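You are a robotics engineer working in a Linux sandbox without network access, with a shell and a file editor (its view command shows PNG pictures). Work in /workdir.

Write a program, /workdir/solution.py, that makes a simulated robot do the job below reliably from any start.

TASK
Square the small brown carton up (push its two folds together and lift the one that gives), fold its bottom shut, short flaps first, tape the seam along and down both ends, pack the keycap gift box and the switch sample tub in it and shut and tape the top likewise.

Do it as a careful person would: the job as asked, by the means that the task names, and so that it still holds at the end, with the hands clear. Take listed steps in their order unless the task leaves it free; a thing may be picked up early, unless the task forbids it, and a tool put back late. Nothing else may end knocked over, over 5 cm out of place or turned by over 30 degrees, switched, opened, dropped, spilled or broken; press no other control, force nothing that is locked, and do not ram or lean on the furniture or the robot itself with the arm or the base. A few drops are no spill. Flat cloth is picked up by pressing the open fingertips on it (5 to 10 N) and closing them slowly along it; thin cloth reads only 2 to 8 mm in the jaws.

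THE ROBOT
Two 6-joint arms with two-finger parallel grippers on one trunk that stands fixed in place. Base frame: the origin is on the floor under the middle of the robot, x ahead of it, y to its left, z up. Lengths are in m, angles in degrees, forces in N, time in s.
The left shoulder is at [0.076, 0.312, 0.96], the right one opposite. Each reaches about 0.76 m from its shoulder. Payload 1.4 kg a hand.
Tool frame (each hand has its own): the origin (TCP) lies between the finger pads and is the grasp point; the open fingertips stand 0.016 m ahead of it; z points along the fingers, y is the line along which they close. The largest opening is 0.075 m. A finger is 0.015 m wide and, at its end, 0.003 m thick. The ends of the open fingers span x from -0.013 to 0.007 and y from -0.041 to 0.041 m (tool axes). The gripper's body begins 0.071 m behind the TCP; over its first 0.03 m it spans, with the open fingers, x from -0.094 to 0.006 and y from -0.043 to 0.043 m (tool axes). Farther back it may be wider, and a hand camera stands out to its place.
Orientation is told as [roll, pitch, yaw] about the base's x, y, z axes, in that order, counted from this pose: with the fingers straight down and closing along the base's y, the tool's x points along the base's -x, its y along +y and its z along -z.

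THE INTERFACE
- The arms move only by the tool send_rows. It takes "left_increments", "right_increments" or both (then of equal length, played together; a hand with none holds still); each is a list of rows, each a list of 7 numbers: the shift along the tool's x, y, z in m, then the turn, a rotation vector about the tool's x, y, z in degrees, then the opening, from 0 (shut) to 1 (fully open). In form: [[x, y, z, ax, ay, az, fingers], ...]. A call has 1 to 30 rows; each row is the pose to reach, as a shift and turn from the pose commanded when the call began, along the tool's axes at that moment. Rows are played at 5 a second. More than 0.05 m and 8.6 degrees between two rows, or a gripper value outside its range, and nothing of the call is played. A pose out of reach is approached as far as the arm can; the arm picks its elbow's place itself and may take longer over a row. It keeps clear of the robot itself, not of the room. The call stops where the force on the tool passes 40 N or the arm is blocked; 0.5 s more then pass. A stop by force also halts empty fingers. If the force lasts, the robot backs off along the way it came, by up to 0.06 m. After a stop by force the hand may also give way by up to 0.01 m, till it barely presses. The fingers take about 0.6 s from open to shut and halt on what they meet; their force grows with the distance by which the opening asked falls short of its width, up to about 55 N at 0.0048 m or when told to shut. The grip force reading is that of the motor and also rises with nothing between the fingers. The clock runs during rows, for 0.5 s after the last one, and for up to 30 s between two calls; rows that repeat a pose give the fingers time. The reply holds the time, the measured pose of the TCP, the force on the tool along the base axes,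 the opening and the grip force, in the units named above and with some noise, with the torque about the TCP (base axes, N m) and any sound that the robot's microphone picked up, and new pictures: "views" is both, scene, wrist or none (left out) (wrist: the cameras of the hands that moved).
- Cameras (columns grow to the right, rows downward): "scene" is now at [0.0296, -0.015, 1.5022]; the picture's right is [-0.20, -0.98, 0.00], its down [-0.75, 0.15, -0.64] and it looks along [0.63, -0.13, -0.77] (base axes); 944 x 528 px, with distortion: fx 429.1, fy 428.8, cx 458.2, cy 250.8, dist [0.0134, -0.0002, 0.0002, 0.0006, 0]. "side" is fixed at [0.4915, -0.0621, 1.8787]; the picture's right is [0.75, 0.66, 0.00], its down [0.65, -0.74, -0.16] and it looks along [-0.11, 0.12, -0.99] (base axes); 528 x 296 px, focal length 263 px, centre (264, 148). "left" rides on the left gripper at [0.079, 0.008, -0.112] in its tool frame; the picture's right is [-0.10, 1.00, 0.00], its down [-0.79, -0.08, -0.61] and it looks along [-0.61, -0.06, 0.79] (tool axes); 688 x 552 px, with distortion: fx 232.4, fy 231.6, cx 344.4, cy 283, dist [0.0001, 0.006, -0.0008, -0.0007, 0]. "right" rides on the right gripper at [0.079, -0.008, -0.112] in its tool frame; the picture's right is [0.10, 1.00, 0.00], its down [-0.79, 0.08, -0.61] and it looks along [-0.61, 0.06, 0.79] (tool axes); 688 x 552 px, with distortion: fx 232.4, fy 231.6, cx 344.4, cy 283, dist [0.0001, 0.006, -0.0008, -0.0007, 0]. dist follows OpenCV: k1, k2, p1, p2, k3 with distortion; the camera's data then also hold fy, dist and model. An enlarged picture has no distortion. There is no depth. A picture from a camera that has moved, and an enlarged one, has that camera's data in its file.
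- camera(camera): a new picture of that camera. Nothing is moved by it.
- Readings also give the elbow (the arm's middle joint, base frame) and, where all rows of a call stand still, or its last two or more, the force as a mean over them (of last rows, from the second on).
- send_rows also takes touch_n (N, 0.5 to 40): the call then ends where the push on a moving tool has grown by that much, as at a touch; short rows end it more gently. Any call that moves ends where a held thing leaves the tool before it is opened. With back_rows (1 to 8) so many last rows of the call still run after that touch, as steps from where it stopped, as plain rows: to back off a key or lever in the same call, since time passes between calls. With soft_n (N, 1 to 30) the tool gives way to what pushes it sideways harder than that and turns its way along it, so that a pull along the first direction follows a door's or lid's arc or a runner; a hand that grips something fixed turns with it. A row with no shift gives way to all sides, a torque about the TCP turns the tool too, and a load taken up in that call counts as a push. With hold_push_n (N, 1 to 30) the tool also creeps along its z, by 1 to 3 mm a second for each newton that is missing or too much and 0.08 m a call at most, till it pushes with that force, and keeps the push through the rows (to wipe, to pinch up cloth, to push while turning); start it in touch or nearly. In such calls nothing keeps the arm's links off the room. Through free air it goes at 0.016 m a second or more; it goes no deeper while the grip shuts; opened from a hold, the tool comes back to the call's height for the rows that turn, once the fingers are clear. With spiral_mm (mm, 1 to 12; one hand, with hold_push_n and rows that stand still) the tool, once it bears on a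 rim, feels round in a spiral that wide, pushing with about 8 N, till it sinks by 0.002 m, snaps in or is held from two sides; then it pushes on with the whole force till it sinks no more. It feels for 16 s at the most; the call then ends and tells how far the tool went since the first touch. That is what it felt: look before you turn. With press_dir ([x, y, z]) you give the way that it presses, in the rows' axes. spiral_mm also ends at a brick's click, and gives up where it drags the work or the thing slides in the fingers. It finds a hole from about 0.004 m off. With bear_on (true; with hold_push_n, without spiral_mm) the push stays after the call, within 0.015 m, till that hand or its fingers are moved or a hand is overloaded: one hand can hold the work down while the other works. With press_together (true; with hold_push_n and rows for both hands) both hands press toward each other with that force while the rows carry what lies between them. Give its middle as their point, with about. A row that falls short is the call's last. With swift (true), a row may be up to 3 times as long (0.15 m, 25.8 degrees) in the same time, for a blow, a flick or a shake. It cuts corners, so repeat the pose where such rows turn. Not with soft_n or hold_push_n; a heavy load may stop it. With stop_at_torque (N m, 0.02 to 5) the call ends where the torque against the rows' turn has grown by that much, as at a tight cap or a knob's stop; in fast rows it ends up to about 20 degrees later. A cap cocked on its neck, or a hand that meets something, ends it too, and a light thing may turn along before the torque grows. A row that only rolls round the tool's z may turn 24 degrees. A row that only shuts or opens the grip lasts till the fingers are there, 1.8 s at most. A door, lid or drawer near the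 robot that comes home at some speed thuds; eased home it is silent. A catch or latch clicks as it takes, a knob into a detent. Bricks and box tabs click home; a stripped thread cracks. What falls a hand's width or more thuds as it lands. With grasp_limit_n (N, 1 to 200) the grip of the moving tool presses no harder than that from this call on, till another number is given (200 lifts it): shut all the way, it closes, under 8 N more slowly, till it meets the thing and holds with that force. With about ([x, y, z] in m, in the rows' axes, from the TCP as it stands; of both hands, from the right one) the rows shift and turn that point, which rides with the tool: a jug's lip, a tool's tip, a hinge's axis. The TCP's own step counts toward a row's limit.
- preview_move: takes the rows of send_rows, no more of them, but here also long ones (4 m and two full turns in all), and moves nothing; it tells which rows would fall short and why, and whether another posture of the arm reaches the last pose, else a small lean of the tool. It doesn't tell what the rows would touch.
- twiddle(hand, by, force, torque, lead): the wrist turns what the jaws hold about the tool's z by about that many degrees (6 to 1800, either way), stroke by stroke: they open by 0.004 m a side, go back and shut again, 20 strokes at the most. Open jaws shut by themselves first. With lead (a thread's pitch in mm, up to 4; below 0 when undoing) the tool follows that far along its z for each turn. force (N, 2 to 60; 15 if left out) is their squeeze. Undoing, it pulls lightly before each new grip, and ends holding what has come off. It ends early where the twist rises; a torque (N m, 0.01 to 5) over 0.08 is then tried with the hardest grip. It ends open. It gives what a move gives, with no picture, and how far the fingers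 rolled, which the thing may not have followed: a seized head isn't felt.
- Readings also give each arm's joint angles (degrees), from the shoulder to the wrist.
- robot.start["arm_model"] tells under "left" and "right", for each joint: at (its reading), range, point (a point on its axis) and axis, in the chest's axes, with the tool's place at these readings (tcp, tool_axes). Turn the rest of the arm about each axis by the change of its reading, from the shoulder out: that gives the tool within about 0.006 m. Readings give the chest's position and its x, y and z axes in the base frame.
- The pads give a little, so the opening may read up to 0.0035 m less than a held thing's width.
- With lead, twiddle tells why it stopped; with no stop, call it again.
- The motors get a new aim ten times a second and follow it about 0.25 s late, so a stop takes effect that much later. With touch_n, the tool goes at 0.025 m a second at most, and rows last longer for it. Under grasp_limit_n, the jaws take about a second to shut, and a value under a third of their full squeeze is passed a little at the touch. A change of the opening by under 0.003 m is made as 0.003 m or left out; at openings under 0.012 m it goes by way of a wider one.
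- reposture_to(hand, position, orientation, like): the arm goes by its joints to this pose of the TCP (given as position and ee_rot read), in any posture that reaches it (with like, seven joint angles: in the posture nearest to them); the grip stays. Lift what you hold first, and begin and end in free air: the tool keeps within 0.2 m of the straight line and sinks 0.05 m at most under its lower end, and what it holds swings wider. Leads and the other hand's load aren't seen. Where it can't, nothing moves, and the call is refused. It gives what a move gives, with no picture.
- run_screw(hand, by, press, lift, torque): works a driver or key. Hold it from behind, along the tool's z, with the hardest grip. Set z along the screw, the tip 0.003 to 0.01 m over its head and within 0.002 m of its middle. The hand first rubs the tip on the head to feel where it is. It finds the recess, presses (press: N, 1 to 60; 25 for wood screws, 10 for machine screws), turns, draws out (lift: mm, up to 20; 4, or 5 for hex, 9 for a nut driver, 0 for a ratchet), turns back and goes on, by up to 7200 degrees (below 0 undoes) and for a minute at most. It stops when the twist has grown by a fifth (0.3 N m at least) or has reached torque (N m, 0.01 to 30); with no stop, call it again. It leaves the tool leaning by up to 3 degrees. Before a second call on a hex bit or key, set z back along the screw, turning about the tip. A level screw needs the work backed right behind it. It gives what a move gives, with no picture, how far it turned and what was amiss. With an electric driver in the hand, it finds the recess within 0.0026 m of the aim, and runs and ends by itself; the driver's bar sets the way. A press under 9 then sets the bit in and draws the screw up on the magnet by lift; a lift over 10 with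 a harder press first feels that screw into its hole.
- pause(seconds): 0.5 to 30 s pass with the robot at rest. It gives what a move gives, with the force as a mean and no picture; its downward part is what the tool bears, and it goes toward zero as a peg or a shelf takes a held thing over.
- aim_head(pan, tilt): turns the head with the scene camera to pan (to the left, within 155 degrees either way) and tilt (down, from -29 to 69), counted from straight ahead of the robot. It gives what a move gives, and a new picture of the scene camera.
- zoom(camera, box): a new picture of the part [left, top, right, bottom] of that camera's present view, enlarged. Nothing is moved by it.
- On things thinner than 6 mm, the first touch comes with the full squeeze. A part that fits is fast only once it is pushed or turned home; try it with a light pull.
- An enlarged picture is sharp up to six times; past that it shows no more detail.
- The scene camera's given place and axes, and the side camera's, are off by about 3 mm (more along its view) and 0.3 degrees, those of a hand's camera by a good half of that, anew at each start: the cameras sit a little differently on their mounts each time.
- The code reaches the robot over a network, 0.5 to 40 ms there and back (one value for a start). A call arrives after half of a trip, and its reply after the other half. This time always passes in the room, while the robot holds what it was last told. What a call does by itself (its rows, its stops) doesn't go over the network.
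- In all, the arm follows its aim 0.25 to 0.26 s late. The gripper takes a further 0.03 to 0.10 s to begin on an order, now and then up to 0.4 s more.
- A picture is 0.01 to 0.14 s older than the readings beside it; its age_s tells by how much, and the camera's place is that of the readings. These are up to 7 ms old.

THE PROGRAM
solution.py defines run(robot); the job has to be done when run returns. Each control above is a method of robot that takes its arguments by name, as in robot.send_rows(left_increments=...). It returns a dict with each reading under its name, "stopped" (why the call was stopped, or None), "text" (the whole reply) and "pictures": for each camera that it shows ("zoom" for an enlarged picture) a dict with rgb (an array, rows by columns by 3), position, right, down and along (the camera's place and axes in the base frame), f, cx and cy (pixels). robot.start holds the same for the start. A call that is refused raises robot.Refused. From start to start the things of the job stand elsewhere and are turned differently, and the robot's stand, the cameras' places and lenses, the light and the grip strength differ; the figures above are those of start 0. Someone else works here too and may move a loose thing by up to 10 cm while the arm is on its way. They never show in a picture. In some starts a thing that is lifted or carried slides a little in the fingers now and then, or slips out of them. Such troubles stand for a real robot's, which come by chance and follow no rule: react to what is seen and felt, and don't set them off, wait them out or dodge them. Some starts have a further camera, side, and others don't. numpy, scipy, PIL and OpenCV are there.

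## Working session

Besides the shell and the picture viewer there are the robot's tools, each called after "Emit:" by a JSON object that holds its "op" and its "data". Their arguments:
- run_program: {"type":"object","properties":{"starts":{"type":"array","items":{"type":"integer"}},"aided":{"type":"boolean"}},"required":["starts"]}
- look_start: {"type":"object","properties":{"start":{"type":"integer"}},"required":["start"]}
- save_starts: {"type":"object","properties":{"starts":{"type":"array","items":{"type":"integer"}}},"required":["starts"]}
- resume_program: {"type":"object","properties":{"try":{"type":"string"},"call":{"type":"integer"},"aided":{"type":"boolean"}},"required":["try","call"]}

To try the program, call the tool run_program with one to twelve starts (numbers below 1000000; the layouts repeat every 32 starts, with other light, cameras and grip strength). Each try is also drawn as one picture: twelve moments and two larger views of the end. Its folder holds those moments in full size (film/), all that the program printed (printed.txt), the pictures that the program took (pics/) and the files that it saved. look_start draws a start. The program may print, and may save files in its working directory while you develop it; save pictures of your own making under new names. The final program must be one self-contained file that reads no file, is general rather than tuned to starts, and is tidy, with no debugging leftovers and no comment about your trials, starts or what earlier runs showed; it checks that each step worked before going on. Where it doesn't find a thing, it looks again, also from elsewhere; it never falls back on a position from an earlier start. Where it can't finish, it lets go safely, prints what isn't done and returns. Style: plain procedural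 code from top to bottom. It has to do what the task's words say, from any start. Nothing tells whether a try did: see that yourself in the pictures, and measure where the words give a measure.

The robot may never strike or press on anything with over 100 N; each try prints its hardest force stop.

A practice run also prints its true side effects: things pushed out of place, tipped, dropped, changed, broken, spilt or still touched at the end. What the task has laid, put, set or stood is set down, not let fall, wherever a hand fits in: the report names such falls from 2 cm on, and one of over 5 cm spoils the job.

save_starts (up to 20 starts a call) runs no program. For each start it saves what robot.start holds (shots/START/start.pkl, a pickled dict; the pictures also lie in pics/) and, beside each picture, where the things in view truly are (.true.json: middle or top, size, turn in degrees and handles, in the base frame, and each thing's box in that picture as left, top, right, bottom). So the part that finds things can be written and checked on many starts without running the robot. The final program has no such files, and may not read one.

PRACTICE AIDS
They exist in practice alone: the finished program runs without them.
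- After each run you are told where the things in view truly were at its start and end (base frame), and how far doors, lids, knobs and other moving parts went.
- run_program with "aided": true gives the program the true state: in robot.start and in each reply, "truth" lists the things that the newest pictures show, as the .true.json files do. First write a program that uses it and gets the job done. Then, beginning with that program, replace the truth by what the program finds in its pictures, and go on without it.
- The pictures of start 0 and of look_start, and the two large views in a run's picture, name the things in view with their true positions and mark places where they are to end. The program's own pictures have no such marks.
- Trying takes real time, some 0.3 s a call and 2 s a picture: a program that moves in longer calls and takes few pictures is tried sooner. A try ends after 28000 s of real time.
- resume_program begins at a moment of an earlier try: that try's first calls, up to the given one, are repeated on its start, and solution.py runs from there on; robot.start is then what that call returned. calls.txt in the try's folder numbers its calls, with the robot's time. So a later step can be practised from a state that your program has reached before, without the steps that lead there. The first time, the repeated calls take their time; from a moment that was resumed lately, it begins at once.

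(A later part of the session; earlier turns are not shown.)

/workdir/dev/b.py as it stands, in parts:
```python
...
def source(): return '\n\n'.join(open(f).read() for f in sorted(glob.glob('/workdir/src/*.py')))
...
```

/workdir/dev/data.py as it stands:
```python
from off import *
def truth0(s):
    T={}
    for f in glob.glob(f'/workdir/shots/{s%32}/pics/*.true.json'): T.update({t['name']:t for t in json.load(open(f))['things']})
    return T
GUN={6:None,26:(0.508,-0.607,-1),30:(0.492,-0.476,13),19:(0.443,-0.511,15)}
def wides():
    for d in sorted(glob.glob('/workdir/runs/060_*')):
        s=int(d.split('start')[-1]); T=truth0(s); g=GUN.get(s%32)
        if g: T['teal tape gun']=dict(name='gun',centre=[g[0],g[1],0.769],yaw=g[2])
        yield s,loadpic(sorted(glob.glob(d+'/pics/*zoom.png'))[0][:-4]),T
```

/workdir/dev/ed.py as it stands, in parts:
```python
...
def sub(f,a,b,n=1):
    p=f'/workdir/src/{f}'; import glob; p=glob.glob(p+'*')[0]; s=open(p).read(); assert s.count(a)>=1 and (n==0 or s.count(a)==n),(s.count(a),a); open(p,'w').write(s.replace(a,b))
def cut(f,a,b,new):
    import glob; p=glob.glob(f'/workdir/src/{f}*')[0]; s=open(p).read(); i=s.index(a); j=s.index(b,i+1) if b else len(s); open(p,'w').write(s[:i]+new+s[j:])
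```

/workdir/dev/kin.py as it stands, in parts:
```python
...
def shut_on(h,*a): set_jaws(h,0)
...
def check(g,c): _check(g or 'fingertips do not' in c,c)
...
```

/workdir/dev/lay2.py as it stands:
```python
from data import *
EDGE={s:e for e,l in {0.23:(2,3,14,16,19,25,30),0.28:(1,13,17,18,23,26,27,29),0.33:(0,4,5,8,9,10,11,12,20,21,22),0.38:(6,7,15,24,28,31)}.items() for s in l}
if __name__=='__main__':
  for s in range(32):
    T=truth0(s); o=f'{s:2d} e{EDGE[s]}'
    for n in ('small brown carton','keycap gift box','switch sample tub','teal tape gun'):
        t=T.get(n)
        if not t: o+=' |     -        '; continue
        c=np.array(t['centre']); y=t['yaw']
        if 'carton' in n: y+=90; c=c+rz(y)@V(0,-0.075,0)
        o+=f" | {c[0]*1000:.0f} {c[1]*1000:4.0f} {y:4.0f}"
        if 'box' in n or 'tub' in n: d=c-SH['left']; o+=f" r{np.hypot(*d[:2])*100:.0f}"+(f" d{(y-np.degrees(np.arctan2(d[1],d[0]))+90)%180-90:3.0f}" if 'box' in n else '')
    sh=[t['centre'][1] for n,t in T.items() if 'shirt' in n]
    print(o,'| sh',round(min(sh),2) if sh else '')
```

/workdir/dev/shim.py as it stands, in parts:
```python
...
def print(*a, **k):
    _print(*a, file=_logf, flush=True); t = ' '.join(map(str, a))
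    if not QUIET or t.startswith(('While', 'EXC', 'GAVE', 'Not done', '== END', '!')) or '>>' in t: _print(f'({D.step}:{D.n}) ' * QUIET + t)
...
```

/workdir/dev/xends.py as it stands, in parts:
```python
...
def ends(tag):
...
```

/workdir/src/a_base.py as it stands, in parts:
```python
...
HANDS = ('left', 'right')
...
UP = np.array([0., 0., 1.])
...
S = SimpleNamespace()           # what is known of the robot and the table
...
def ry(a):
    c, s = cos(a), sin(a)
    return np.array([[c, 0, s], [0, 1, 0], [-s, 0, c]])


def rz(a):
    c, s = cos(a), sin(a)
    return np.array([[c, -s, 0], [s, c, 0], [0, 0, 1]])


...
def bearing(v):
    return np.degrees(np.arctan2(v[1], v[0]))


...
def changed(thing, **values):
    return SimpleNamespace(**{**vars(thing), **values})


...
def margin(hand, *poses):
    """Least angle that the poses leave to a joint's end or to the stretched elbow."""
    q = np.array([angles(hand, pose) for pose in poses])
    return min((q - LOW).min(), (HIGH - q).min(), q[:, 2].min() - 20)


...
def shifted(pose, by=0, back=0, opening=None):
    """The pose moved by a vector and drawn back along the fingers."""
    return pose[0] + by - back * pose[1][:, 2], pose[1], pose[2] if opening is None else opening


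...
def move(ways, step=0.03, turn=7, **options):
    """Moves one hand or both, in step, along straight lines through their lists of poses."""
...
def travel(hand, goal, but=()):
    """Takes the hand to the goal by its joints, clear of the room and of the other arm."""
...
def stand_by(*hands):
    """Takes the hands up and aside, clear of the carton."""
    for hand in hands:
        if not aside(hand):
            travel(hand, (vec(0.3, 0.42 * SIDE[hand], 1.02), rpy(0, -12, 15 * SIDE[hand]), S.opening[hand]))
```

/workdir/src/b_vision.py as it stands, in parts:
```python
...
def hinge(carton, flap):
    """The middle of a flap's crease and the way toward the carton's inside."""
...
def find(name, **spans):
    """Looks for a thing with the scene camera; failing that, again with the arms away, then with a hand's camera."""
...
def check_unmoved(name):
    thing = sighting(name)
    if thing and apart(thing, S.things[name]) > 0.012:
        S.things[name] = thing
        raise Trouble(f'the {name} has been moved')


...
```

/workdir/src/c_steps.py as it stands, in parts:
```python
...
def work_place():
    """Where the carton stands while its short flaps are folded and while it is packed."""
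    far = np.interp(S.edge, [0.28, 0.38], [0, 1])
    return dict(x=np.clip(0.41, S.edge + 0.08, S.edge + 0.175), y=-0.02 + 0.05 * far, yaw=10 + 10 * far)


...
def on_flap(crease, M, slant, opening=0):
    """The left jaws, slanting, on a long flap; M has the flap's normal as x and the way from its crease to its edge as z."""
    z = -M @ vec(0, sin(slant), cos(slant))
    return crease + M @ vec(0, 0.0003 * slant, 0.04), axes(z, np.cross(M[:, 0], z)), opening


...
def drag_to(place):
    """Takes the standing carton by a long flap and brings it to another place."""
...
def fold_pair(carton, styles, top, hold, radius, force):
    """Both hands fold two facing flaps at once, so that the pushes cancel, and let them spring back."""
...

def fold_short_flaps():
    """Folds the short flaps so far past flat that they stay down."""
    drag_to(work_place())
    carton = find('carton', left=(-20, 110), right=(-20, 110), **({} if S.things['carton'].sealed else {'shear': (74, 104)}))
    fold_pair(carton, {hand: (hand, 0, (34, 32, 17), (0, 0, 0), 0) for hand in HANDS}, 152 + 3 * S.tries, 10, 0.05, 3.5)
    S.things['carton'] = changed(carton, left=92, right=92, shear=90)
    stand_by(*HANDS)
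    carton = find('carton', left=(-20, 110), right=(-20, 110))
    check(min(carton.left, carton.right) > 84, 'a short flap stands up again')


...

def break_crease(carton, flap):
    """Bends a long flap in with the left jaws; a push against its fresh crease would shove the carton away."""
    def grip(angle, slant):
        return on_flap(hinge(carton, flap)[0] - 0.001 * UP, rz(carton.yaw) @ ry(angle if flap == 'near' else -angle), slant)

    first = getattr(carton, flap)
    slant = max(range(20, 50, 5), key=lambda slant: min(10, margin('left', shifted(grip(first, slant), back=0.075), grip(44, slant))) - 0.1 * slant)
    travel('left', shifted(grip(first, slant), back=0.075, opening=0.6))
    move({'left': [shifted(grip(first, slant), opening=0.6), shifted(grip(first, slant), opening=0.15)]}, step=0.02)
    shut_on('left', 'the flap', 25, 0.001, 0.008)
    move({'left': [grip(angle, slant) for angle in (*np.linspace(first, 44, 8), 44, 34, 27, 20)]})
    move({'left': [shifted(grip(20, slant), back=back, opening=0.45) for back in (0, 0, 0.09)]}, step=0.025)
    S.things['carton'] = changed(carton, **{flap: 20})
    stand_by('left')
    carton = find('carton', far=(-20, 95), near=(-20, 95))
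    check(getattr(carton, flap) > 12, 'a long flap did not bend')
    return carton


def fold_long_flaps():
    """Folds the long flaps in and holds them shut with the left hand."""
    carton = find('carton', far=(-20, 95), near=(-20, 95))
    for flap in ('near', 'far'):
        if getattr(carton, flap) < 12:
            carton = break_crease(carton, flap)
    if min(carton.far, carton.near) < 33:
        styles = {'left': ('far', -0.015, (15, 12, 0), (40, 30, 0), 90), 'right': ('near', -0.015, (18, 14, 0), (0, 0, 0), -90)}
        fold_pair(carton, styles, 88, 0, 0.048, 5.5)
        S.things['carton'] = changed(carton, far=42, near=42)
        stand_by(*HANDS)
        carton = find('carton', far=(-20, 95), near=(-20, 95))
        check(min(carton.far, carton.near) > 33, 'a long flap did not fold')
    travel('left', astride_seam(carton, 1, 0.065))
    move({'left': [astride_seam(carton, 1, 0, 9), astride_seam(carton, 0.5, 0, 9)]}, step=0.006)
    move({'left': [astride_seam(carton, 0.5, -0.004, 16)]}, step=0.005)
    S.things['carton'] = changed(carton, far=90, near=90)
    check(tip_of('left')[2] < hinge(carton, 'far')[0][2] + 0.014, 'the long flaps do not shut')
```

```bash
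cd /workdir; cat src/b_vision.py
```

```text
# ---------------------------------------------------------------- models of the things

FLAPS = ('far', 'left', 'near', 'right')
ROLLER, ROLL = vec(0.142, -0.050, 0), vec(0.036, 0.009, 0)      # in the gun's axes, from its middle

# Tints, log(red / green) and log(green / blue), counted from the table's, and their spread.
TINTS = {'card': (0.015, 0.05, 0.1), 'green': (-0.26, -0.03, 0.09),
         'white': (-0.16, -0.2, 0.07), 'teal': (-0.95, -0.2, 0.3)}


def carton_frame(carton):
    """Middle and axes of the carton: x across it, y along it, z toward the flaps being worked on."""
    if carton.lying:
        return at(carton, TABLE + BOARD + 0.075 * sin(carton.shear)), rz(carton.yaw) @ ry(-90)
    return at(carton, TABLE + (0.053 if carton.sealed else 0.1265)), rz(carton.yaw)


def hinge(carton, flap):
    """The middle of a flap's crease and the way toward the carton's inside."""
    middle, M = carton_frame(carton)
    across, s = vec(sin(carton.shear), -cos(carton.shear), 0), 1 if flap in ('far', 'left') else -1
    if flap in ('far', 'near'):
        return middle + M @ (s * HALF_WIDTH * across + HEIGHT / 2 * UP), -s * M[:, 0]
    return middle + M @ vec(0, s * HALF_LENGTH, HEIGHT / 2 - 0.004), -s * M @ np.cross(UP, across)


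def carton_faces(carton):
    """Inner and outer faces of the four walls and the eight flaps."""
    middle, M = carton_frame(carton)
    a, b = 0.075 * vec(sin(carton.shear), -cos(carton.shear), 0), vec(0, 0.11, 0)
    panels = []
    for flap, centre, along in zip(FLAPS, (a, b, -a, -b), (b, -a, -b, a)):
        out = unit(vec(along[1], -along[0], 0))
        centre, crease = centre + BOARD / 2 * out, HEIGHT / 2 - 0.004 * (flap in ('left', 'right'))
        panels.append((centre - crease * UP, along, 2 * crease * UP, out))
        for up, angle in ((UP, getattr(carton, flap)), (-UP, 90 * carton.sealed)):
            c, s = cos(angle), sin(angle)
            panels.append((centre + crease * up, along - 0.0025 * unit(along), 0.076 * (c * up - s * out), c * out + s * up))
    foot, along, rise, out = np.array(panels).transpose(1, 0, 2)
    quads = np.stack([foot - along, foot + along, foot + along + rise, foot - along + rise], axis=1)
    return middle + np.concatenate([quads + s * BOARD / 2 * out[:, None] for s in (1, -1)]) @ M.T


def disc(middle, radius):
    return [middle + radius * heading(a) for a in np.arange(0, 360, 22.5)]


def model(name, thing):
    """The thing's faces (an array of flat polygons) and the tint that they should show."""
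    if name == 'carton':
        return carton_faces(thing), 'card'
    corners = np.array([[-1, -1, 0], [1, -1, 0], [1, 1, 0], [-1, 1, 0]])
    if name == 'gift box':
        foot = corners * SIZE[name] / 2
        top = foot + SIZE[name][2] * UP
        faces, tint = [top] + [[foot[i - 1], foot[i], top[i], top[i - 1]] for i in range(4)], 'green'
    elif name == 'tub':
        faces, tint = [disc(SIZE[name][2] * UP, SIZE[name][0] / 2)], 'white'
    else:
        grip = vec(-0.0895, -0.0155, 0.046) + corners * vec(0.0635, 0.01, 0)
        handle = np.vstack([np.linspace(grip[i - 1], grip[i], 4, endpoint=False) for i in range(4)])
        faces, tint = [handle, disc(ROLL + 0.055 * UP, 0.0375), disc(ROLLER + 0.057 * UP, 0.012)], 'teal'
    return at(thing, TABLE) + np.array(faces) @ rz(thing.yaw).T, tint


# ---------------------------------------------------------------- seeing

def project(picture, points):
    d = points - picture['position']
    depth = np.maximum(d @ picture['along'], 0.01)
    x, y = np.clip(d @ picture['right'] / depth, -4, 4), np.clip(d @ picture['down'] / depth, -4, 4)
    if picture.get('dist') is not None:
        k1, k2, p1, p2, k3 = picture['dist']
        r2 = x * x + y * y
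        gain = 1 + r2 * (k1 + r2 * (k2 + r2 * k3))
        x, y = x * gain + 2 * p1 * x * y + p2 * (r2 + 2 * x * x), y * gain + p1 * (r2 + 2 * y * y) + 2 * p2 * x * y
    return np.stack([picture['cx'] + picture['f'] * x, picture['cy'] + picture.get('fy', picture['f']) * y], axis=-1)


def colours(picture, blur):
    """Brightness and the two tints, as logarithms."""
    red, green, blue = cv2.split(np.log(cv2.GaussianBlur(picture['rgb'].astype(np.float32), (0, 0), blur) + 4))
    return np.dstack([green, red - green, green - blue])


def lookup(image, uv):
    """Row and column of the pixels at uv; what is outside falls on the border."""
    return np.clip(uv[..., 1] + 0.5, 0, image.shape[0] - 1).astype(int), np.clip(uv[..., 0] + 0.5, 0, image.shape[1] - 1).astype(int)


def ground(xs, ys):
    return np.stack(np.meshgrid(xs, ys, [TABLE], indexing='ij'), axis=-1)[:, :, 0]


def studied(picture):
    """Adds to a picture the distance to the next edge of each of 12 directions, and its tints."""
    image = colours(picture, 1.0) * np.float32([1, 2, 2])
    gx, gy = (cv2.Sobel(image, cv2.CV_32F, *d, scale=1 / 8) for d in ((1, 0), (0, 1)))
    c2, s2 = (gx * gx - gy * gy).sum(axis=2), 2 * (gx * gy).sum(axis=2)
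    strength, normal = np.hypot(c2, s2)**0.5, np.arctan2(s2, c2) / 2
    low = max(0.006, 2 * np.median(strength))
    edges = cv2.Canny(*(np.int16(4000 * strength * f(normal)) for f in (np.cos, np.sin)), 4000 * low, 8000 * low, L2gradient=True)
    way = np.degrees(normal) + 90
    distance = [cv2.distanceTransform(np.uint8((edges == 0) | (abs(wrap(way - 15 * k, 180)) > 16)), cv2.DIST_L2, 3) for k in range(12)]
    tint = colours(picture, 2.0)[..., 1:]
    table = lookup(tint, project(picture, ground(S.edge + np.arange(0.02, FREE_DEPTH, 0.01), np.arange(-0.5, 0.4, 0.01))))
    wood = tint[table][(tint[table] > 0.06).all(axis=2) & (picture['shown'][table] > 0)]
    check(len(wood) > 10, 'the table is not to be seen')
    return {**picture, 'distance': np.dstack(distance), 'tint': tint - np.median(wood, axis=0)}


def likeness(picture, tint):
    """From -1 to 1: how well each pixel matches a tint."""
    if tint not in picture:
        d = picture['tint'] - np.float32(TINTS[tint][:2])
        picture[tint] = 2 * np.exp(-(d * d).sum(axis=2) / TINTS[tint][2]**2 / 2) - 1
    return picture[tint]


def samples(picture, faces, reach):
    """Visible points of the faces' edges (with direction and length) and insides (with area), in pixels."""
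    eye, middle = picture['position'], faces.mean(axis=1)
    k = (np.arange(32 // faces.shape[1]) + 0.5)[:, None] / (32 // faces.shape[1])
    rim = faces[:, :, None] + k * (np.roll(faces, -1, axis=1) - faces)[:, :, None]
    points = np.stack([middle[:, None, None] + part * (rim - middle[:, None, None]) for part in (1, 0.5, 0.87)])
    corner = project(picture, faces) @ [1, 1j]
    side = np.roll(corner, -1, axis=1) - corner
    area = abs(((corner - corner.mean(axis=1, keepdims=True)).conj() * side).imag) / 4
    rays = (points - eye).reshape(-1, 3)
    normal = np.cross(faces[:, 0] - middle, faces[:, 1] - middle)
    behind = abs(rays @ normal.T) > 1.001 * abs(((middle - eye) * normal).sum(axis=1))
    turn = (rays @ np.cross(faces - eye, np.roll(faces, -1, axis=1) - eye).transpose(1, 2, 0)) > 0
    seen = ~(behind & (turn.all(axis=0) | ~turn.any(axis=0))).any(axis=1).reshape(points.shape[:-1])
    side, area = (np.repeat(v[..., None] / len(k), len(k), axis=2) for v in (side, area))
    rim, side = rim[seen[0]], side[seen[0]] + 1e-6
    # Edges that fall on one another in the picture count as one.
    spot, length = np.complex64(project(picture, rim) @ [1, 1j]), abs(side)
    back = np.complex64(length / side)
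    off = (spot - spot[:, None]) * back[:, None]
    i, j = np.nonzero((abs(off.imag) < 2.5 * reach) & (abs(off.real) < length.max(initial=0)))
    shared = np.clip((length[i] + length[j]) / 2 - abs(off.real[i, j]), 0, np.minimum(length[i], length[j]))
    crowd = np.bincount(i, shared / (1 + (off.imag[i, j] / reach)**4) * (abs((back[i] / back[j]).imag) < 0.3), len(rim)) / length
    way = np.round(np.angle(side, deg=True) / 15).astype(int) % 12
    return (rim, way, length / crowd), (points[1:][seen[1:]], np.stack([area, area])[seen[1:]])


def agreement(picture, name, thing, reach, shifts=np.zeros((1, 3))):
    """For each shift of the thing: a score, the share that is in view, and how well its edges and its tint fit."""
    faces, tint = model(name, thing)
    (rim, way, length), (inside, area) = samples(picture, faces, reach)
    rim, inside = (lookup(picture['rgb'], project(picture, points + shifts[:, None])) for points in (rim, inside))
    on_rim, on_face = picture['shown'][rim] * length, picture['shown'][inside] * area
    edges = (on_rim / (1 + (picture['distance'][(*rim, way)] / reach)**2)).sum(axis=1)
    colour = (on_face * likeness(picture, tint)[inside]).sum(axis=1)
    on_rim, on_face = on_rim.sum(axis=1) + 1, on_face.sum(axis=1) + 1
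    score = edges - 0.3 * on_rim + 1.5 * colour / np.sqrt(area.sum())
    return score, on_rim / length.sum(), edges / on_rim, (1 + colour / on_face) / 2


def altered(thing, key, value):
    """The thing with one measure changed; the shear leaves the upper wall, which is best seen, in its place."""
    slide = 0.075 * (cos(value) - cos(thing.shear)) if key == 'shear' else 0
    x, y, _ = at(thing, 0) + slide * heading(thing.yaw + 90)
    return changed(thing, **{'x': x, 'y': y, key: value})


def refined(picture, name, thing, free, reaches):
    """Climbs to the best values of the thing's free measures."""
    pixel = np.linalg.norm(at(thing, TABLE) - picture['position']) / picture['f']
    lever = {'x': 1, 'y': 1, 'yaw': np.radians(SIZE.get(name, (0.25,))[0] / 2)}
    for reach in reaches:
        best = agreement(picture, name, thing, reach)[0][0]
        for _ in range(6):
            before = best
            for key in free:
                step = 0.4 * reach * pixel / lever.get(key, np.radians(FLAP))
                for s in (step, -step):
                    trial = altered(thing, key, getattr(thing, key) + s)
                    score = agreement(picture, name, trial, reach)[0][0]
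                    if score > best:
                        thing, best = trial, score
                        break
            if best == before:
                break
    score, in_view, edges, colour = (v[0] for v in agreement(picture, name, thing, 2))
    return changed(thing, score=score, in_view=in_view, edges=edges, colour=colour)


def fit(picture, name, guess, window, turn, spans={}):
    """The thing's best pose within a window (x, y) and a turn of the guess; spans has its other measures' ranges."""
    pixel = np.linalg.norm(at(guess, TABLE) - picture['position']) / picture['f']
    pitch = 0.01 if name == 'carton' else 0.006
    shifts = ground(*(np.arange(-(w // pitch), w // pitch + 1) * pitch for w in window)).reshape(-1, 3) * vec(1, 1, 0)
    trials = []
    shapes = [guess] + [changed(guess, shear=shear) for shear in np.arange(*spans.get('shear', (0, 0)), 8)]
    for shape, by in itertools.product(shapes, np.linspace(-turn, turn, 1 + 2 * int(turn / (8 if name == 'gift box' else 4)))):
        scores = agreement(picture, name, changed(shape, yaw=guess.yaw + by), 0.7 * pitch / pixel, shifts)[0]
        x, y, _ = at(guess, 0) + shifts[scores.argmax()]
        trials.append(changed(shape, x=x, y=y, yaw=guess.yaw + by, score=scores.max()))
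    pose = ('x', 'y') + ('yaw',) * (turn > 0) + ('shear',) * ('shear' in spans)
    trials = [refined(picture, name, trial, pose, (5, 3)) for trial in sorted(trials, key=lambda t: -t.score)[:4]]
    thing = max(trials, key=lambda t: t.score)
    for reach in (4, 2):
        for key, (low, high) in spans.items():
            trials = [altered(thing, key, value) for value in np.arange(low, high, reach)]
            thing = max(trials + [thing], key=lambda t: agreement(picture, name, t, reach)[0][0])
        thing = refined(picture, name, thing, dict.fromkeys(pose + tuple(spans)), (reach, reach / 2))
    return thing


def plain_to_see(name, thing):
    edges, colour = (0.38, 0.45) if name == 'carton' else (0.6, 0.35)
    return thing.in_view > 0.4 and thing.edges > edges and thing.colour > colour


def table_edge(picture):
    """How far ahead the table begins: the farthest long step from its dark side up to its top."""
    xs = np.arange(0.2, 0.5, 0.001)
    light = colours(picture, 1.0)[lookup(picture['rgb'], project(picture, ground(xs, np.arange(-0.5, 0.5, 0.01))))][..., 0]
    steps = np.flatnonzero(np.percentile(light[6:] - light[:-6], 55, axis=1) > 0.25)
    check(len(steps), "the table's edge is not to be seen")
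    return xs[steps[-1]]


def scene_picture(point, half):
    """An enlarged picture of the scene camera that reaches so far to either side of the point."""
    height, width = S.head['rgb'].shape[:2]
    dx = min(width / 2, half * S.head['f'] / np.linalg.norm(point - S.head['position']))
    span = vec(dx, dx * height / width)
    middle = np.clip(project(S.head, point), span, vec(width, height) - span)
    picture = call('zoom', camera='scene', box=np.r_[middle - span, middle + span].tolist())['pictures']['zoom']
    shown = np.pad(np.ones(np.array(picture['rgb'].shape[:2]) - 6, np.uint8), 3)
    for hand in HANDS:
        arm = balls(hand, (*tool(hand), S.opening[hand]))
        spots = project(picture, arm[:, :3]).astype(np.int32)
        radii = (arm[:, 3] + 0.006) * picture['f'] / np.linalg.norm(arm[:, :3] - picture['position'], axis=1)
        cv2.fillConvexPoly(shown, cv2.convexHull(spots[:24]), 0)
        for spot, radius in zip(spots.tolist(), radii):
            cv2.circle(shown, spot, int(radius), 0, -1)
    return {**picture, 'shown': shown}


def wrist_picture(hand):
    """A picture of the hand's camera; what the hand itself covers does not count as shown."""
    picture = call('camera', camera=hand)['pictures'][hand]
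    v, u = np.indices(np.array(picture['rgb'].shape[:2]) - 6)
    shown = (v < 235) | (abs(u - 344) > np.interp(v, [235, 350, 440, 470], [100, 215, 200, 140]))
    return {**picture, 'shown': np.pad(np.uint8(shown), 3), 'reading': reading(hand)}


def corrected(hand, picture, slack=np.zeros(6)):
    """A wrist camera's picture with the camera where it truly was."""
    (p0, R0), error = picture['reading'], S.error[hand]
    p, R = pose_at(hand, drawn_angles(hand, p0, R0))
    p, R = p + slack[:3] + R @ error[9:12], turn_by(slack[3:] + np.r_[error[12:], 0]) @ R
    turned = {key: R @ R0.T @ picture[key] for key in ('right', 'down', 'along')}
    return {**picture, **turned, 'position': p + R @ R0.T @ (picture['position'] - p0), 'tool': p}


def sighting(name, hand=None, turn=16, **spans):
    """The thing as the scene camera or a hand's camera shows it near where it is believed to be, else None."""
    guess = S.things[name]
    picture = corrected(hand, wrist_picture(hand)) if hand else scene_picture(at(guess, TABLE + 0.05), 0.42)
    thing = fit(studied(picture), name, guess, (0.115, 0.115), {'tub': 0, 'gift box': 88}.get(name, turn), spans)
    return thing if plain_to_see(name, thing) else None


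def find(name, **spans):
    """Looks for a thing with the scene camera; failing that, again with the arms away, then with a hand's camera."""
    thing = sighting(name, **spans)
    if thing is None or thing.in_view < 0.6:
        park(*HANDS)
        thing = sighting(name, turn=48, **spans)
    if thing is None:
        hand = HANDS[int(S.things[name].y < 0)]
        way = bearing(at(S.things[name], 0) - shoulder(hand))
        travel(hand, (shoulder(hand) + 0.27 * heading(way) + 0.05 * UP, rpy(0, -8, way), S.opening[hand]))
        thing = sighting(name, hand, turn=48, **spans)
    check(thing, f'the {name} is not to be seen')
    S.things[name] = thing
    return thing


def recognise(*guesses):
    """Which of several guesses at the carton's shape and place the scene camera bears out best."""
    picture = studied(scene_picture(at(guesses[0], TABLE + 0.05), 0.42))
    S.things['carton'] = max((fit(picture, 'carton', guess, (0.115, 0.115), 24) for guess in guesses), key=lambda thing: thing.edges)
    return S.things['carton']


def apart(a, b):
    return np.hypot(a.x - b.x, a.y - b.y)


def check_unmoved(name):
    thing = sighting(name)
    if thing and apart(thing, S.things[name]) > 0.012:
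        S.things[name] = thing
        raise Trouble(f'the {name} has been moved')


# ---------------------------------------------------------------- calibrating the arms

def from_above(picture, points):
    """The picture laid onto a grid of points, and where it has something to show."""
    uv, rays = project(picture, points), points - picture['position']
    shown = (picture['shown'][lookup(picture['rgb'], uv)] > 0) & (-rays[..., 2] > 0.3 * np.linalg.norm(rays, axis=2))
    return cv2.remap(picture['colours'], np.float32(uv), None, cv2.INTER_LINEAR) * np.float32([1, 3, 2]), shown


def detail(image, shown):
    """The image's detail of a few pixels' size, with its contrast evened out."""
    weight = np.float32(shown)[..., None]

    def blur(a, size):
        a, w = (cv2.GaussianBlur(b, (0, 0), size).reshape(b.shape) for b in (a * weight, weight))
        return a / (w + 1e-4)

    band = blur(image, 1.6) - blur(image, 5)
    return band / np.sqrt(blur((band * band).sum(axis=2, keepdims=True), 7) + 0.0004)


def mismatch(view, points, seen, shown):
    """Normal equations for the shift and turn that lay a wrist picture on the scene camera's, and how well they match."""
    image, both = from_above(view, points)
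    both &= shown
    a, b = detail(seen, both), detail(image, both)
    use = cv2.erode(np.uint8(both), np.ones((5, 5), np.uint8)) > 0
    use[1::2] = False
    slope = np.stack(np.gradient(a + b, axis=(0, 1)), axis=3)[use] / (2 * (points[1, 0, 0] - points[0, 0, 0]))
    rays = (points[use] - view['position'])[:, None]
    moved = np.eye(6)[:, :3] + np.cross(np.radians(np.eye(6)[:, 3:]), (points[use] - view['tool'])[:, None])
    weight = 0.6 / (1 + cv2.GaussianBlur(((a - b)**2).sum(axis=2), (0, 0), 4)[use, None] / 0.3)
    J = (weight[..., None] * slope @ (moved - rays * moved[..., 2:] / rays[..., 2:])[..., :2].transpose(0, 2, 1)).reshape(-1, 6)
    a, b = a[use], b[use]
    return J.T @ J, J.T @ (weight * (b - a)).ravel(), (a * b).sum() / np.sqrt((a * a).sum() * (b * b).sum() + 1e-9)


def solve_error(hand, views, scene):
    """Finds the arm's error: joint offsets, shift, the camera's shift on its mount and a common tilt of the views.

    Each view has some slack of its own besides. Gives how well the pictures then match."""
    carton = S.things['carton']
    prior = 1 / np.repeat([0.7, 2.5, 4, 0.012, 0.002, 0.4], [3, 2, 1, 3, 3, 2])**2
    firmness, slack = np.diag(1 / np.repeat([0.001, 0.25], 3)**2), np.zeros((len(views), 6))
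    links = [np.c_[jacobian(hand, drawn_angles(hand, *view['reading'])), np.eye(6)[:, :3],
                   np.eye(6)[:, :3] @ view['reading'][1], np.eye(6)[:, 3:5]] for view in views]
    views, scene = [{**view, 'colours': colours(view, 0.6)} for view in views], {**scene, 'colours': colours(scene, 1.2)}
    for pitch in (0.012, 0.008, 0.005, 0.003, 0.002, 0.0013):
        points = ground(np.arange(S.edge - 0.04, S.edge + FREE_DEPTH, pitch), carton.y + np.arange(-0.3, 0.36, pitch))
        x, y, _ = ((points - at(carton, 0)) @ rz(carton.yaw)).transpose(2, 0, 1)
        on_carton = (abs(x) < 0.127) & (abs(y) < 0.186)
        points[..., 2] += on_carton * np.interp(y, [0.035, 0.185], [0.0125, 0.007])
        seen, shown = from_above(scene, points)
        shown &= on_carton | (points[..., 0] > S.edge + 0.004)
        for _ in range(8):
            H, g, match = map(np.array, zip(*(mismatch(corrected(hand, view, own), points, seen, shown)
                                              for view, own in zip(views, slack))))
            give, pull, T = np.linalg.inv(H + firmness), g - slack @ firmness, np.array(links)
            step = np.linalg.solve(np.einsum('vij,vik->jk', T, (H - H @ give @ H) @ T) + np.diag(prior),
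                                   np.einsum('vij,vi->j', T, g - (H @ give @ pull[..., None])[..., 0]) - prior * S.error[hand])
            slack += (give @ (pull[..., None] - H @ T @ step[:, None]))[..., 0]
            S.error[hand] = S.error[hand] + step
            if abs(step[:6]).max() < 25 * pitch:
                break
    return np.median(match)


def viewpoints(hand, count=8):
    """Poses, as unlike as may be, from which the hand's camera sees most of the flat carton."""
    carton, chance, poses = S.things['carton'], np.random.default_rng(0), []
    marks = at(carton, TABLE) + ground([-0.125, 0, 0.125], np.linspace(-0.185, 0.185, 5))[..., :2] @ rz(carton.yaw)[:, :2].T
    obstacles, other_arm = blocks(), balls(other(hand), aim_of(other(hand)))
    for _ in range(4000):
        p = chance.uniform((0.25, -0.3, 0.82), (0.5, 0.15, 1.0))
        R = rpy(chance.uniform(-45, 45), chance.uniform(-45, 10), bearing(p - shoulder(hand))) @ rz(chance.uniform(-100, 100))
        x, y, z = ((marks.reshape(-1, 3) - p) @ R - vec(0.079, 0, -0.112)).dot(ry(-37.6)).T
        if len(poses) < 50 and ((abs(y) < 1.4 * z) & (x < 1.1 * z) & (x > -0.2 * z - 0.5 * abs(y))).sum() > 8 and margin(hand, (p, R)) > 8:
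            arm = balls(hand, (p, R, 1))
            if min(gap_between(arm, other_arm), *(gap_to_block(arm, *block) for block in obstacles)) > 0.06:
                poses.append((p, R, 1))
    check(len(poses) > count, f'the {hand} hand has no view of the carton')
    q = np.array([angles(hand, pose) for pose in poses])
    unlike, chosen = np.linalg.norm((q[:, None] - q) * vec(2, 1.5, 1.5, 1, 1, 0.6), axis=2), [0]
    while len(chosen) < count:
        chosen.append(unlike[chosen].min(axis=0).argmax())
    return [poses[i] for i in sorted(chosen, key=lambda i: q[i, 5])]
```

```bash
cd /workdir/dev; cat b.py; cat shim.py; cat lg.py; cat ed.py; cat xends.py; python3 lg.py 82_22 118 140 | cut -c1-200
```

```text
"""b.py [final] [FIRST=..] [LAST=..] [TRIES=1] [from RUN CALL] [extra.py]  -> solution.py"""
import sys,glob,pickle,base64,os
def rundir(n):
    d=sorted(glob.glob('/workdir/runs/*')); n=str(n).split('_')
    return [x for x in d if int(os.path.basename(x).split('_')[0])==int(n[0]) and (len(n)==1 or x.endswith('start'+n[1]))][0]
def source(): return '\n\n'.join(open(f).read() for f in sorted(glob.glob('/workdir/src/*.py')))
if __name__=='__main__':
    a=sys.argv[1:]; s=source()
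    if 'final' not in a:
        s+=open('/workdir/dev/shim.py').read()
        for i,x in enumerate(a):
            if '=' in x: s+=x+'\n'
            if x.endswith('.py'): s+=open('/workdir/dev/'+x).read()
            if x=='from':
                n=int(a[i+2]); s+=f"RESUME=({n},{base64.b64encode(pickle.load(open(rundir(a[i+1])+'/log.pkl','rb'))[1][n])!r})\n"
    compile(s,'solution.py','exec'); open('/workdir/solution.py','w').write(s)


# ======== DEV SHIM
import pickle, time, base64, traceback
np.set_printoptions(precision=4, suppress=True, linewidth=200)
D = SimpleNamespace(n=0, log=[], known={}, states={}, step=0, pics=0, after={})
LONG = {'carton': 'small brown carton', 'gift box': 'keycap gift box', 'tub': 'switch sample tub', 'gun': 'teal tape gun'}
_call, _sighting, _solve = call, sighting, solve_error
_print, QUIET, _logf = print, False, open('log.txt', 'w')
def print(*a, **k):
    _print(*a, file=_logf, flush=True); t = ' '.join(map(str, a))
    if not QUIET or t.startswith(('While', 'EXC', 'GAVE', 'Not done', '== END', '!')) or '>>' in t: _print(f'({D.step}:{D.n}) ' * QUIET + t)
def state():
    d = {k: v for k, v in vars(S).items() if k not in ('robot', 'reply', 'head')}
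    if hasattr(S, 'head'): d['head'] = {**S.head, 'rgb': S.head['rgb'].shape}
    return pickle.dumps((d, D.step, D.known))
def call(control, **kw):
    D.states[D.n] = D.states.get(D.n) or state()
    t0 = time.time(); D.n += 1; r = _call(control, **kw)
    D.known.update({t['name']: {**t, 'n': D.n} for t in r.get('truth') or [] if 'shirt' not in t['name']})
    D.log.append((D.n, control, kw, {k: v for k, v in r.items() if k != 'pictures'}, time.time() - t0, [f.name for f in traceback.extract_stack()[-6:-1]]))
    odd = [l[:200] for l in r['text'].split('\n') if l.startswith(('stopped', 'the ', 'left hand', 'right hand')) and 'stops so far' not in l]
    if odd and not r.get('stopped'): print(f'[{D.n}] >>', odd)
    return r
def status():
    return ' '.join(''.join(w[0] for w in n.replace('back', 'K').split()[3:]) + f"={t['now']:.0f}" for n, t in sorted(D.known.items(), key=lambda a: a[0].split()[::-1]) if 'moves' in t and abs(t['now']) > 1.5)
def true_of(name):
    t = D.known.get(LONG[name])
    if not t or t['n'] != D.n: return ''
    c, yaw = np.array(t['centre']), t['yaw']
    if name == 'carton':
        w = D.known.get('small brown carton left wall', {}).get('now', 2); yaw += 90; g = S.things['carton']
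        if g.lying and not g.sealed: c = c - 0.075 * cos(w) * heading(yaw + 90)
        elif not g.lying:
            if g.sealed: yaw += 180
            c = c + 0.0768 * heading(yaw - (90 - w)); yaw = wrap(yaw, 180)
    return f" T {c[0]*1000:.0f},{c[1]*1000:.0f},{c[2]*1000:.0f} y{yaw:.0f}" + (f" t{t['tilt']}" if t['tilt'] else '') + (' ' + status() if name == 'carton' else '')
_fit = fit
def fit(picture, name, guess, window, turn, spans={}):
    t = _fit(picture, name, guess, window, turn, spans); D.log.append((D.n, 'fit', name, guess, t, spans, picture['shown'].shape, cv2.imencode('.png', picture['shown'])[1], {k: picture[k] for k in ('position', 'right', 'down', 'along')}, S.edge))
    if name in S.things or name != 'carton': tr = true_of(name)
    else: tr = ''
    print(f"[{D.n}] {'w ' if 'reading' in picture else ''}{name} {t.x*1000:.0f},{t.y*1000:.0f} y{t.yaw:.0f}", *(f'{k[0]}{getattr(t, k):.0f}' for k in spans), f"v{t.in_view:.2f} e{t.edges:.2f} c{t.colour:.2f}".replace('0.', '.') + tr)
    return t
def solve_error(hand, views, scene):
    m = _solve(hand, views, scene); print(hand, (S.error[hand] * np.repeat([1, 1000, 1], [6, 6, 2])).round(1), round(m, 2)); return m
def show(tag, *hands):
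    f = lambda v, n=0: ','.join(f'{x:.{n}f}' for x in v)
    for h in hands: print(f"[{D.n}] {tag} {h[0]} tip={f(tip_of(h)*1000)} d={f((tool(h)[0]-aim_of(h)[0])*1000)} F={f(S.reply[h+'_wrist_force'])} o={jaws(h)*1000:.1f}")
def peek(tag='', cam='scene'):
    call('camera', camera=cam); print(f'[{D.n}] {tag}', true_of('carton'))
FIRST, LAST, RESUME, BODY, TRIES, EVERY, CAMS, STOP, BOX = 0, 99, None, None, 3, 1, [], 9999, [300,150,660,352]
def run(robot):
    begin(robot); first = FIRST
    if RESUME:
        D.n, blob = RESUME; d, step, D.known = pickle.loads(base64.b64decode(blob)); vars(S).update(d); first = FIRST or step
        S.head = {**S.head, 'rgb': np.zeros(S.head['rgb'], np.uint8)}
    try:
        if BODY: S.tries = 0; BODY()
        for D.step in range(first, min(LAST + 1, len(STEPS))):
            words, step = STEPS[D.step]; D.states[D.n] = state(); print(f"== {D.step} [{D.n}] t{S.reply['t']:.0f} {words}")
            if TRIES == 1: S.tries = 0; step()
            elif not attempt(words, step): print('GAVE UP'); break
            if D.step in (10, 11, 12) and all(LONG[n] in D.known for n in LONG):
                t = D.known[LONG['carton']]; Y = rz(t['yaw'] + 90); c = np.array(t['centre']) - 0.0768 * Y[:, 0]
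                if D.step == 12: print('! in carton', *(f"{n} {(1000 * Y.T @ (np.array(D.known[LONG[n]]['centre']) - c)).round()} y{wrap(D.known[LONG[n]]['yaw'] - t['yaw'], 180):.0f} n{D.known[LONG[n]]['n']}" for n in ITEMS), status())
        else: D.step += 1; print(f"== END [{D.n}] t{S.reply['t']:.0f}")
    except Exception as e:
        print('EXC', repr(e), [f'{f.name}:{f.lineno}' for f in traceback.extract_tb(e.__traceback__)][1:])
    finally:
        D.states[D.n] = state(); pickle.dump((D.log, D.states), open('log.pkl', 'wb'))
"""lg.py RUN from to: the log's calls"""
import sys,pickle,numpy as np
from b import rundir,source
exec(compile(source(),'src','exec'))
L,St=pickle.load(open(rundir(sys.argv[1])+'/log.pkl','rb')); f=lambda v,n=0:','.join(f'{x:.{n}f}' for x in v)
def est(h):
    q=angles(h,tool(h)); dq=angles(h,aim_of(h))-q; J=jacobian(h,q); r=0.016*tool(h)[1][:,2]
    A=J.T@np.vstack([np.degrees(np.eye(3)),np.cross(r,np.eye(3)).T])/STIFFNESS[:,None]; w=vec(3,3,3,1,1,1)
    return np.linalg.lstsq(A*w[:,None],dq*w,rcond=None)[0]
for l in L:
    if l[1]=='send_rows' and int(sys.argv[2])<=l[0]<=int(sys.argv[3]):
        vars(S).update(pickle.loads(St[l[0]])[0]); S.reply=l[3]; o=f"{l[0]} t{l[3]['t']:.0f} {[w for w in l[5] if w not in ('send','move','set_jaws')][-1]}"
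        for h in HANDS:
            if h+'_increments' in l[2]: o+=f" | {h[0]} n{len(l[2][h+'_increments'])} tip {f(tip_of(h)*1000)} d {f((tool(h)[0]-aim_of(h)[0])*1000)} F {f(l[3][h+'_wrist_force'])} E {f(est(h),1)} o{jaws(h)*1000:.1f}"
        print(o,l[3].get('heard') or '')
"""helpers for editing src"""
def sub(f,a,b,n=1):
    p=f'/workdir/src/{f}'; import glob; p=glob.glob(p+'*')[0]; s=open(p).read(); assert s.count(a)>=1 and (n==0 or s.count(a)==n),(s.count(a),a); open(p,'w').write(s.replace(a,b))
def cut(f,a,b,new):
    import glob; p=glob.glob(f'/workdir/src/{f}*')[0]; s=open(p).read(); i=s.index(a); j=s.index(b,i+1) if b else len(s); open(p,'w').write(s[:i]+new+s[j:])
def look_at(hand, point, normal):
    ch=np.random.default_rng(0); best=None; ob=blocks(); oa=balls(other(hand), aim_of(other(hand)))
    for _ in range(6000):
        d=unit(normal+ch.normal(size=3)*0.5+0.4*UP); eye=point+ch.uniform(0.12,0.22)*d
        C=axes(-d+ch.normal(size=3)*0.45, ch.normal(size=3)); R=C@ry(37.6); p=eye-R@vec(0.079,0,-0.112)
        if (C.T@unit(point-eye))[0]>0.3 and d@normal>0.4 and margin(hand,(p,R))>6:
            a=balls(hand,(p,R,1))
            if min(gap_between(a,oa),*(gap_to_block(a,*b) for b in ob))>0.02:
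                w=d@normal-3*np.linalg.norm(eye-point)
                if best is None or w>best[0]: best=w,(p,R,1)
    if best: travel(hand,best[1])
    pic=corrected(hand,wrist_picture(hand)); return pic
def ends(tag):
    carton=find('carton'); top=hinge(carton,'far')[0][2]; out=[]
    for hand in HANDS:
        n=SIDE[hand]*heading(carton.yaw+90); c=at(carton,top-0.05)+0.1136*n; pic=look_at(hand,c,n)
        u,v=np.meshgrid(np.arange(-0.09,0.09,0.0004),np.arange(0.065,-0.065,-0.0004)); P=c+u[...,None]*np.cross(UP,n)+v[...,None]*UP
        out.append(cv2.remap(pic['rgb'],np.float32(project(pic,P)),None,cv2.INTER_CUBIC)); stand_by(hand)
    pic=scene_picture(at(carton,top),0.2); u,v=np.meshgrid(np.arange(-0.13,0.13,0.0004),np.arange(0.065,-0.065,-0.0004))
    out.insert(1,cv2.remap(pic['rgb'],np.float32(project(pic,at(carton,top)-u[...,None]*heading(carton.yaw+90)+v[...,None]*heading(carton.yaw))),None,cv2.INTER_CUBIC))
    cv2.imwrite(f'ends_{tag}.jpg',np.hstack(out)[...,::-1])
STEPS=tuple((w,(lambda f=f,i=i:(f(),ends(i))) if f is shut_and_tape else f) for i,(w,f) in enumerate(STEPS))
118 t246 lower | l n1 tip 490,34,952 d 2,0,3 F -4,1,-2 E 0.2,-0.9,-2.1 o3.2 
119 t248 stand_up | l n5 tip 501,36,948 d 3,1,1 F -6,0,-2 E -0.7,-0.7,-0.7 o3.2 
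120 t249 release | l n1 tip 499,37,948 d 1,1,1 F -6,1,-2 E -0.1,-1.0,-1.0 o37.2 
121 t251 stand_up | l n6 tip 479,86,1000 d 1,1,-1 F 2,-1,-1 E -0.2,0.1,0.4 o59.6 
122 t254 travel | l n15 tip 303,421,1005 d 0,0,1 F 3,1,2 E 0.1,-0.0,-1.1 o59.6 
124 t260 travel | l n17 tip 304,24,1012 d -1,-0,2 F 0,-1,1 E 0.3,-0.6,-2.5 o59.6 
126 t262 drag_to | l n4 tip 313,-5,943 d -1,1,2 F 1,0,1 E 0.4,-0.7,-2.5 o59.6 
127 t266 shut_on | l n1 tip 313,-5,942 d -0,1,1 F -1,-1,-0 E 0.2,-0.3,-1.2 o2.8 
128 t267 drag_to | l n7 tip 342,-14,942 d -1,1,1 F -1,-0,1 E 0.1,-0.1,-0.8 o2.8 
129 t269 release | l n1 tip 342,-14,942 d -0,0,1 F -1,-0,2 E 0.2,-0.1,-0.9 o60.0 
130 t270 drag_to | l n4 tip 333,23,1022 d 1,1,-1 F -1,0,-2 E -0.3,0.4,1.3 o60.0 
131 t274 travel | l n15 tip 304,421,1004 d 1,1,-0 F 1,1,-0 E -0.2,0.0,0.4 o60.0 
134 t282 travel | l n13 tip 377,152,1013 d -1,1,1 F -4,-0,-2 E 0.2,-0.8,-1.7 o0.8 
135 t286 travel | r n17 tip 454,-153,1013 d -1,1,0 F -6,-0,-2 E -0.1,0.0,-0.2 o0.0 
137 t288 fold_pair | l n4 tip 381,127,968 d -0,-0,1 F 1,0,1 E 0.1,-0.1,-0.9 o0.8 | r n4 tip 450,-130,966 d -1,0,-1 F 6,-0,1 E -0.0,-0.3,0.7 o0.0 
138 t289 push_through | l n2 tip 384,105,969 d -3,3,-1 F -2,2,-0 E 0.7,-1.2,-1.2 o0.8 | r n2 tip 448,-108,968 d 2,-4,-0 F -5,-4,-2 E -0.2,1.4,-1.0 o0.0 
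139 t290 push_through | l n2 tip 388,96,967 d -3,8,-2 F 1,1,2 E 0.4,-2.8,-1.6 o0.8 | r n2 tip 445,-97,966 d 1,-7,-1 F -4,-3,-1 E -0.3,2.2,-0.8 o0.0 
140 t291 push_through | l n2 tip 390,84,963 d -1,4,-1 F -1,1,2 E 0.4,-1.4,-1.3 o0.8 | r n2 tip 443,-86,961 d 0,-3,-1 F 6,-0,2 E -0.2,0.8,0.2 o0.0 
```

```bash
cd /workdir/dev; cat heard.py; python3 heard.py 82_6 82_3 82_5 | cut -c1-1500
```

```text
"""heard.py RUN_START...: sounds per roll_to call"""
import sys,pickle
from b import rundir
for n in sys.argv[1:]:
    L,St=pickle.load(open(rundir(n)+'/log.pkl','rb')); o=''; last=0
    for e in L:
        if e[1]=='send_rows' and 'roll_to' in e[5]:
            if e[0]-last>8: o+=f'\n{n} [{e[0]}] '
            last=e[0]; h=str(e[3].get('heard')); o+=('r'*h.count('rip')+'S'*h.count('snap')+('?'+h if h!='None' and 'rip' not in h and 'snap' not in h else '')) or '.'; o+=' '
    print(o,end='')

82_6 [210] . . . r . . . r r r rr r r r . . . r r r . S . 
82_6 [405] . . r rS . . . r rr r rrr r r r . . . . r r . . S . 
82_3 [191] . . . r . . . r rr r rrr r r r . . . . r r r S . 
82_3 [383] . . rrS rS r . . r r r rr rr r r . . . . r r r rSS . 
82_5 [206] . . r r r . . r r r rrr r r r . . . r r r . S . 
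82_5 [399] . . r r . . . r r r rrr r r r . . . . r r r rSS . 
```

```bash
cd /workdir/dev; grep '^==' ../runs/082_start6/log.txt | tr '\n' ';' | cut -c1-900; cat > /tmp/e.py <<'E'
from ed import *
cut('c','def break_crease','def fold_long_flaps','')
sub('c','def fold_short_flaps():','''def break_crease(carton, flap):
    """Bends a flap in with the jaws; a push against its fresh crease would shove the carton away or shear it."""
    hand, first = 'right' if flap == 'right' else 'left', getattr(carton, flap)
    crease, inward = hinge(carton, flap)
    way = 1 if flap in ('near', 'right') else -1

    def grip(angle, slant):
        return on_flap(crease - 0.001 * UP, rz(bearing(way * inward)) @ ry(way * angle), slant)

    slant = max(range(20, 50, 5), key=lambda slant: min(10, margin(hand, shifted(grip(first, slant), back=0.075), grip(44, slant))) - 0.1 * slant)
    travel(hand, shifted(grip(first, slant), back=0.075, opening=0.6))
    check_unmoved('carton')
    move({hand: [shifted(grip(first, slant), opening=0.6), shifted(grip(first, slant), opening=0.15)]}, step=0.02)
    shut_on(hand, 'the flap', 25, 0.001, 0.008)
    move({hand: [grip(angle, slant) for angle in (*np.linspace(first, 44, 8), 44, 34, 27, 20)]})
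    move({hand: [shifted(grip(20, slant), back=back, opening=0.45) for back in (0, 0, 0.09)]}, step=0.025)
    S.things['carton'] = changed(carton, **{flap: 20})
    stand_by(hand)


def fold_short_flaps():''')
cut('c','def fold_short_flaps():','    fold_pair(carton, {hand: (hand, 0, (34','''def broken_in(flaps, **spans):
    """The carton as it is seen once these flaps lean inward."""
    spans.update(dict.fromkeys(flaps, (-20, 110)))
    carton = find('carton', **spans)
    for flap in flaps:
        if getattr(carton, flap) < 12:
            break_crease(carton, flap)
            carton = find('carton', **spans)
            check(getattr(carton, flap) > 12, f'the {flap} flap did not bend')
    return carton


def fold_short_flaps():
    """Folds the short flaps so far past flat that they stay down."""
    drag_to(work_place())
    carton = find('carton', left=(-20, 110), right=(-20, 110)) if S.things['carton'].sealed else broken_in(HANDS, shear=(74, 104))
''')
cut('c',"    carton = find('carton', far=(-20, 95), near=(-20, 95))\n    for flap in ('near', 'far'):","    if min(carton.far, carton.near) < 33:","    carton = broken_in(('near', 'far'))\n")
E
PYTHONPATH=. python3 /tmp/e.py; LAST=4 python3 kin.py 22 3 6 1 2>&1 | tail -20
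cat > xe1.py <<'E'
def BODY(): ends(7)
E
```

```text
== 0 [0] t0 looking round;== 1 [39] t70 making room;== 2 [70] t126 squaring the carton up;== 3 [106] t222 standing the carton bottom up;== 4 [126] t262 folding the bottom's short flaps;== 5 [145] t307 turning the carton for taping;== 6 [155] t330 turning the tape gun;== 7 [166] t345 shutting and taping the bottom;== 8 [255] t550 tipping the carton over;== 9 [278] t607 standing the carton upright;== 10 [299] t642 packing the gift box;== 11 [316] t675 packing the tub;== 12 [332] t706 folding the top's short flaps;== 13 [351] t749 turning the carton for taping;== 14 [361] t769 shutting and taping the top;== 15 [451] t969 putting the tape gun back;== END [464] t988;
22 0.33 t201 1:rooml1b24/45@pick_up=-0 4:reachl@break_crease=-0 gif 0.405,0.265 tub 0.527,0.265
3 0.23 t182 gif 0.340,0.265 tub 0.513,0.301
6 0.38 t200 4:reachl@break_crease=-1 gif 0.455,0.265 tub 0.557,0.265
1 0.28 t204 gif 0.355,0.265 tub 0.477,0.265
```

```bash
cd /workdir/dev; cat > /tmp/m.py <<'E'
from b import source
exec(compile(source(),'src','exec'))
S.error={h:np.zeros(14) for h in HANDS}; S.load={h:[] for h in HANDS}
for S.edge in (0.23,0.28,0.33,0.38):
    carton=SimpleNamespace(**work_place(),lying=False,sealed=False,shear=90,far=0,near=0,left=0,right=0); S.things={'carton':carton}
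    for flap in HANDS:
        crease,inward=hinge(carton,flap); way=1 if flap=='right' else -1
        def grip(angle,slant): return on_flap(crease-0.001*UP, rz(bearing(way*inward))@ry(way*angle),slant)
        for hand in HANDS:
            print(S.edge,flap,hand,[f"{s}:{margin(hand,shifted(grip(0,s),back=.075)):.0f}/{margin(hand,grip(0,s)):.0f}/{margin(hand,grip(44,s)):.0f}/{margin(hand,shifted(grip(20,s),back=.09)):.0f}" for s in (10,20,30,40,50)])
E
PYTHONPATH=. python3 /tmp/m.py
```

```text
Traceback (most recent call last):
  File "/tmp/m.py", line 2, in <module>
    exec(compile(source(),'src','exec'))
    ~~~~^^^^^^^^^^^^^^^^^^^^^^^^^^^^^^^^
  File "src", line 9, in <module>
    for hand in HANDS:
    ^^
ModuleNotFoundError: No module named 'cv2'
```

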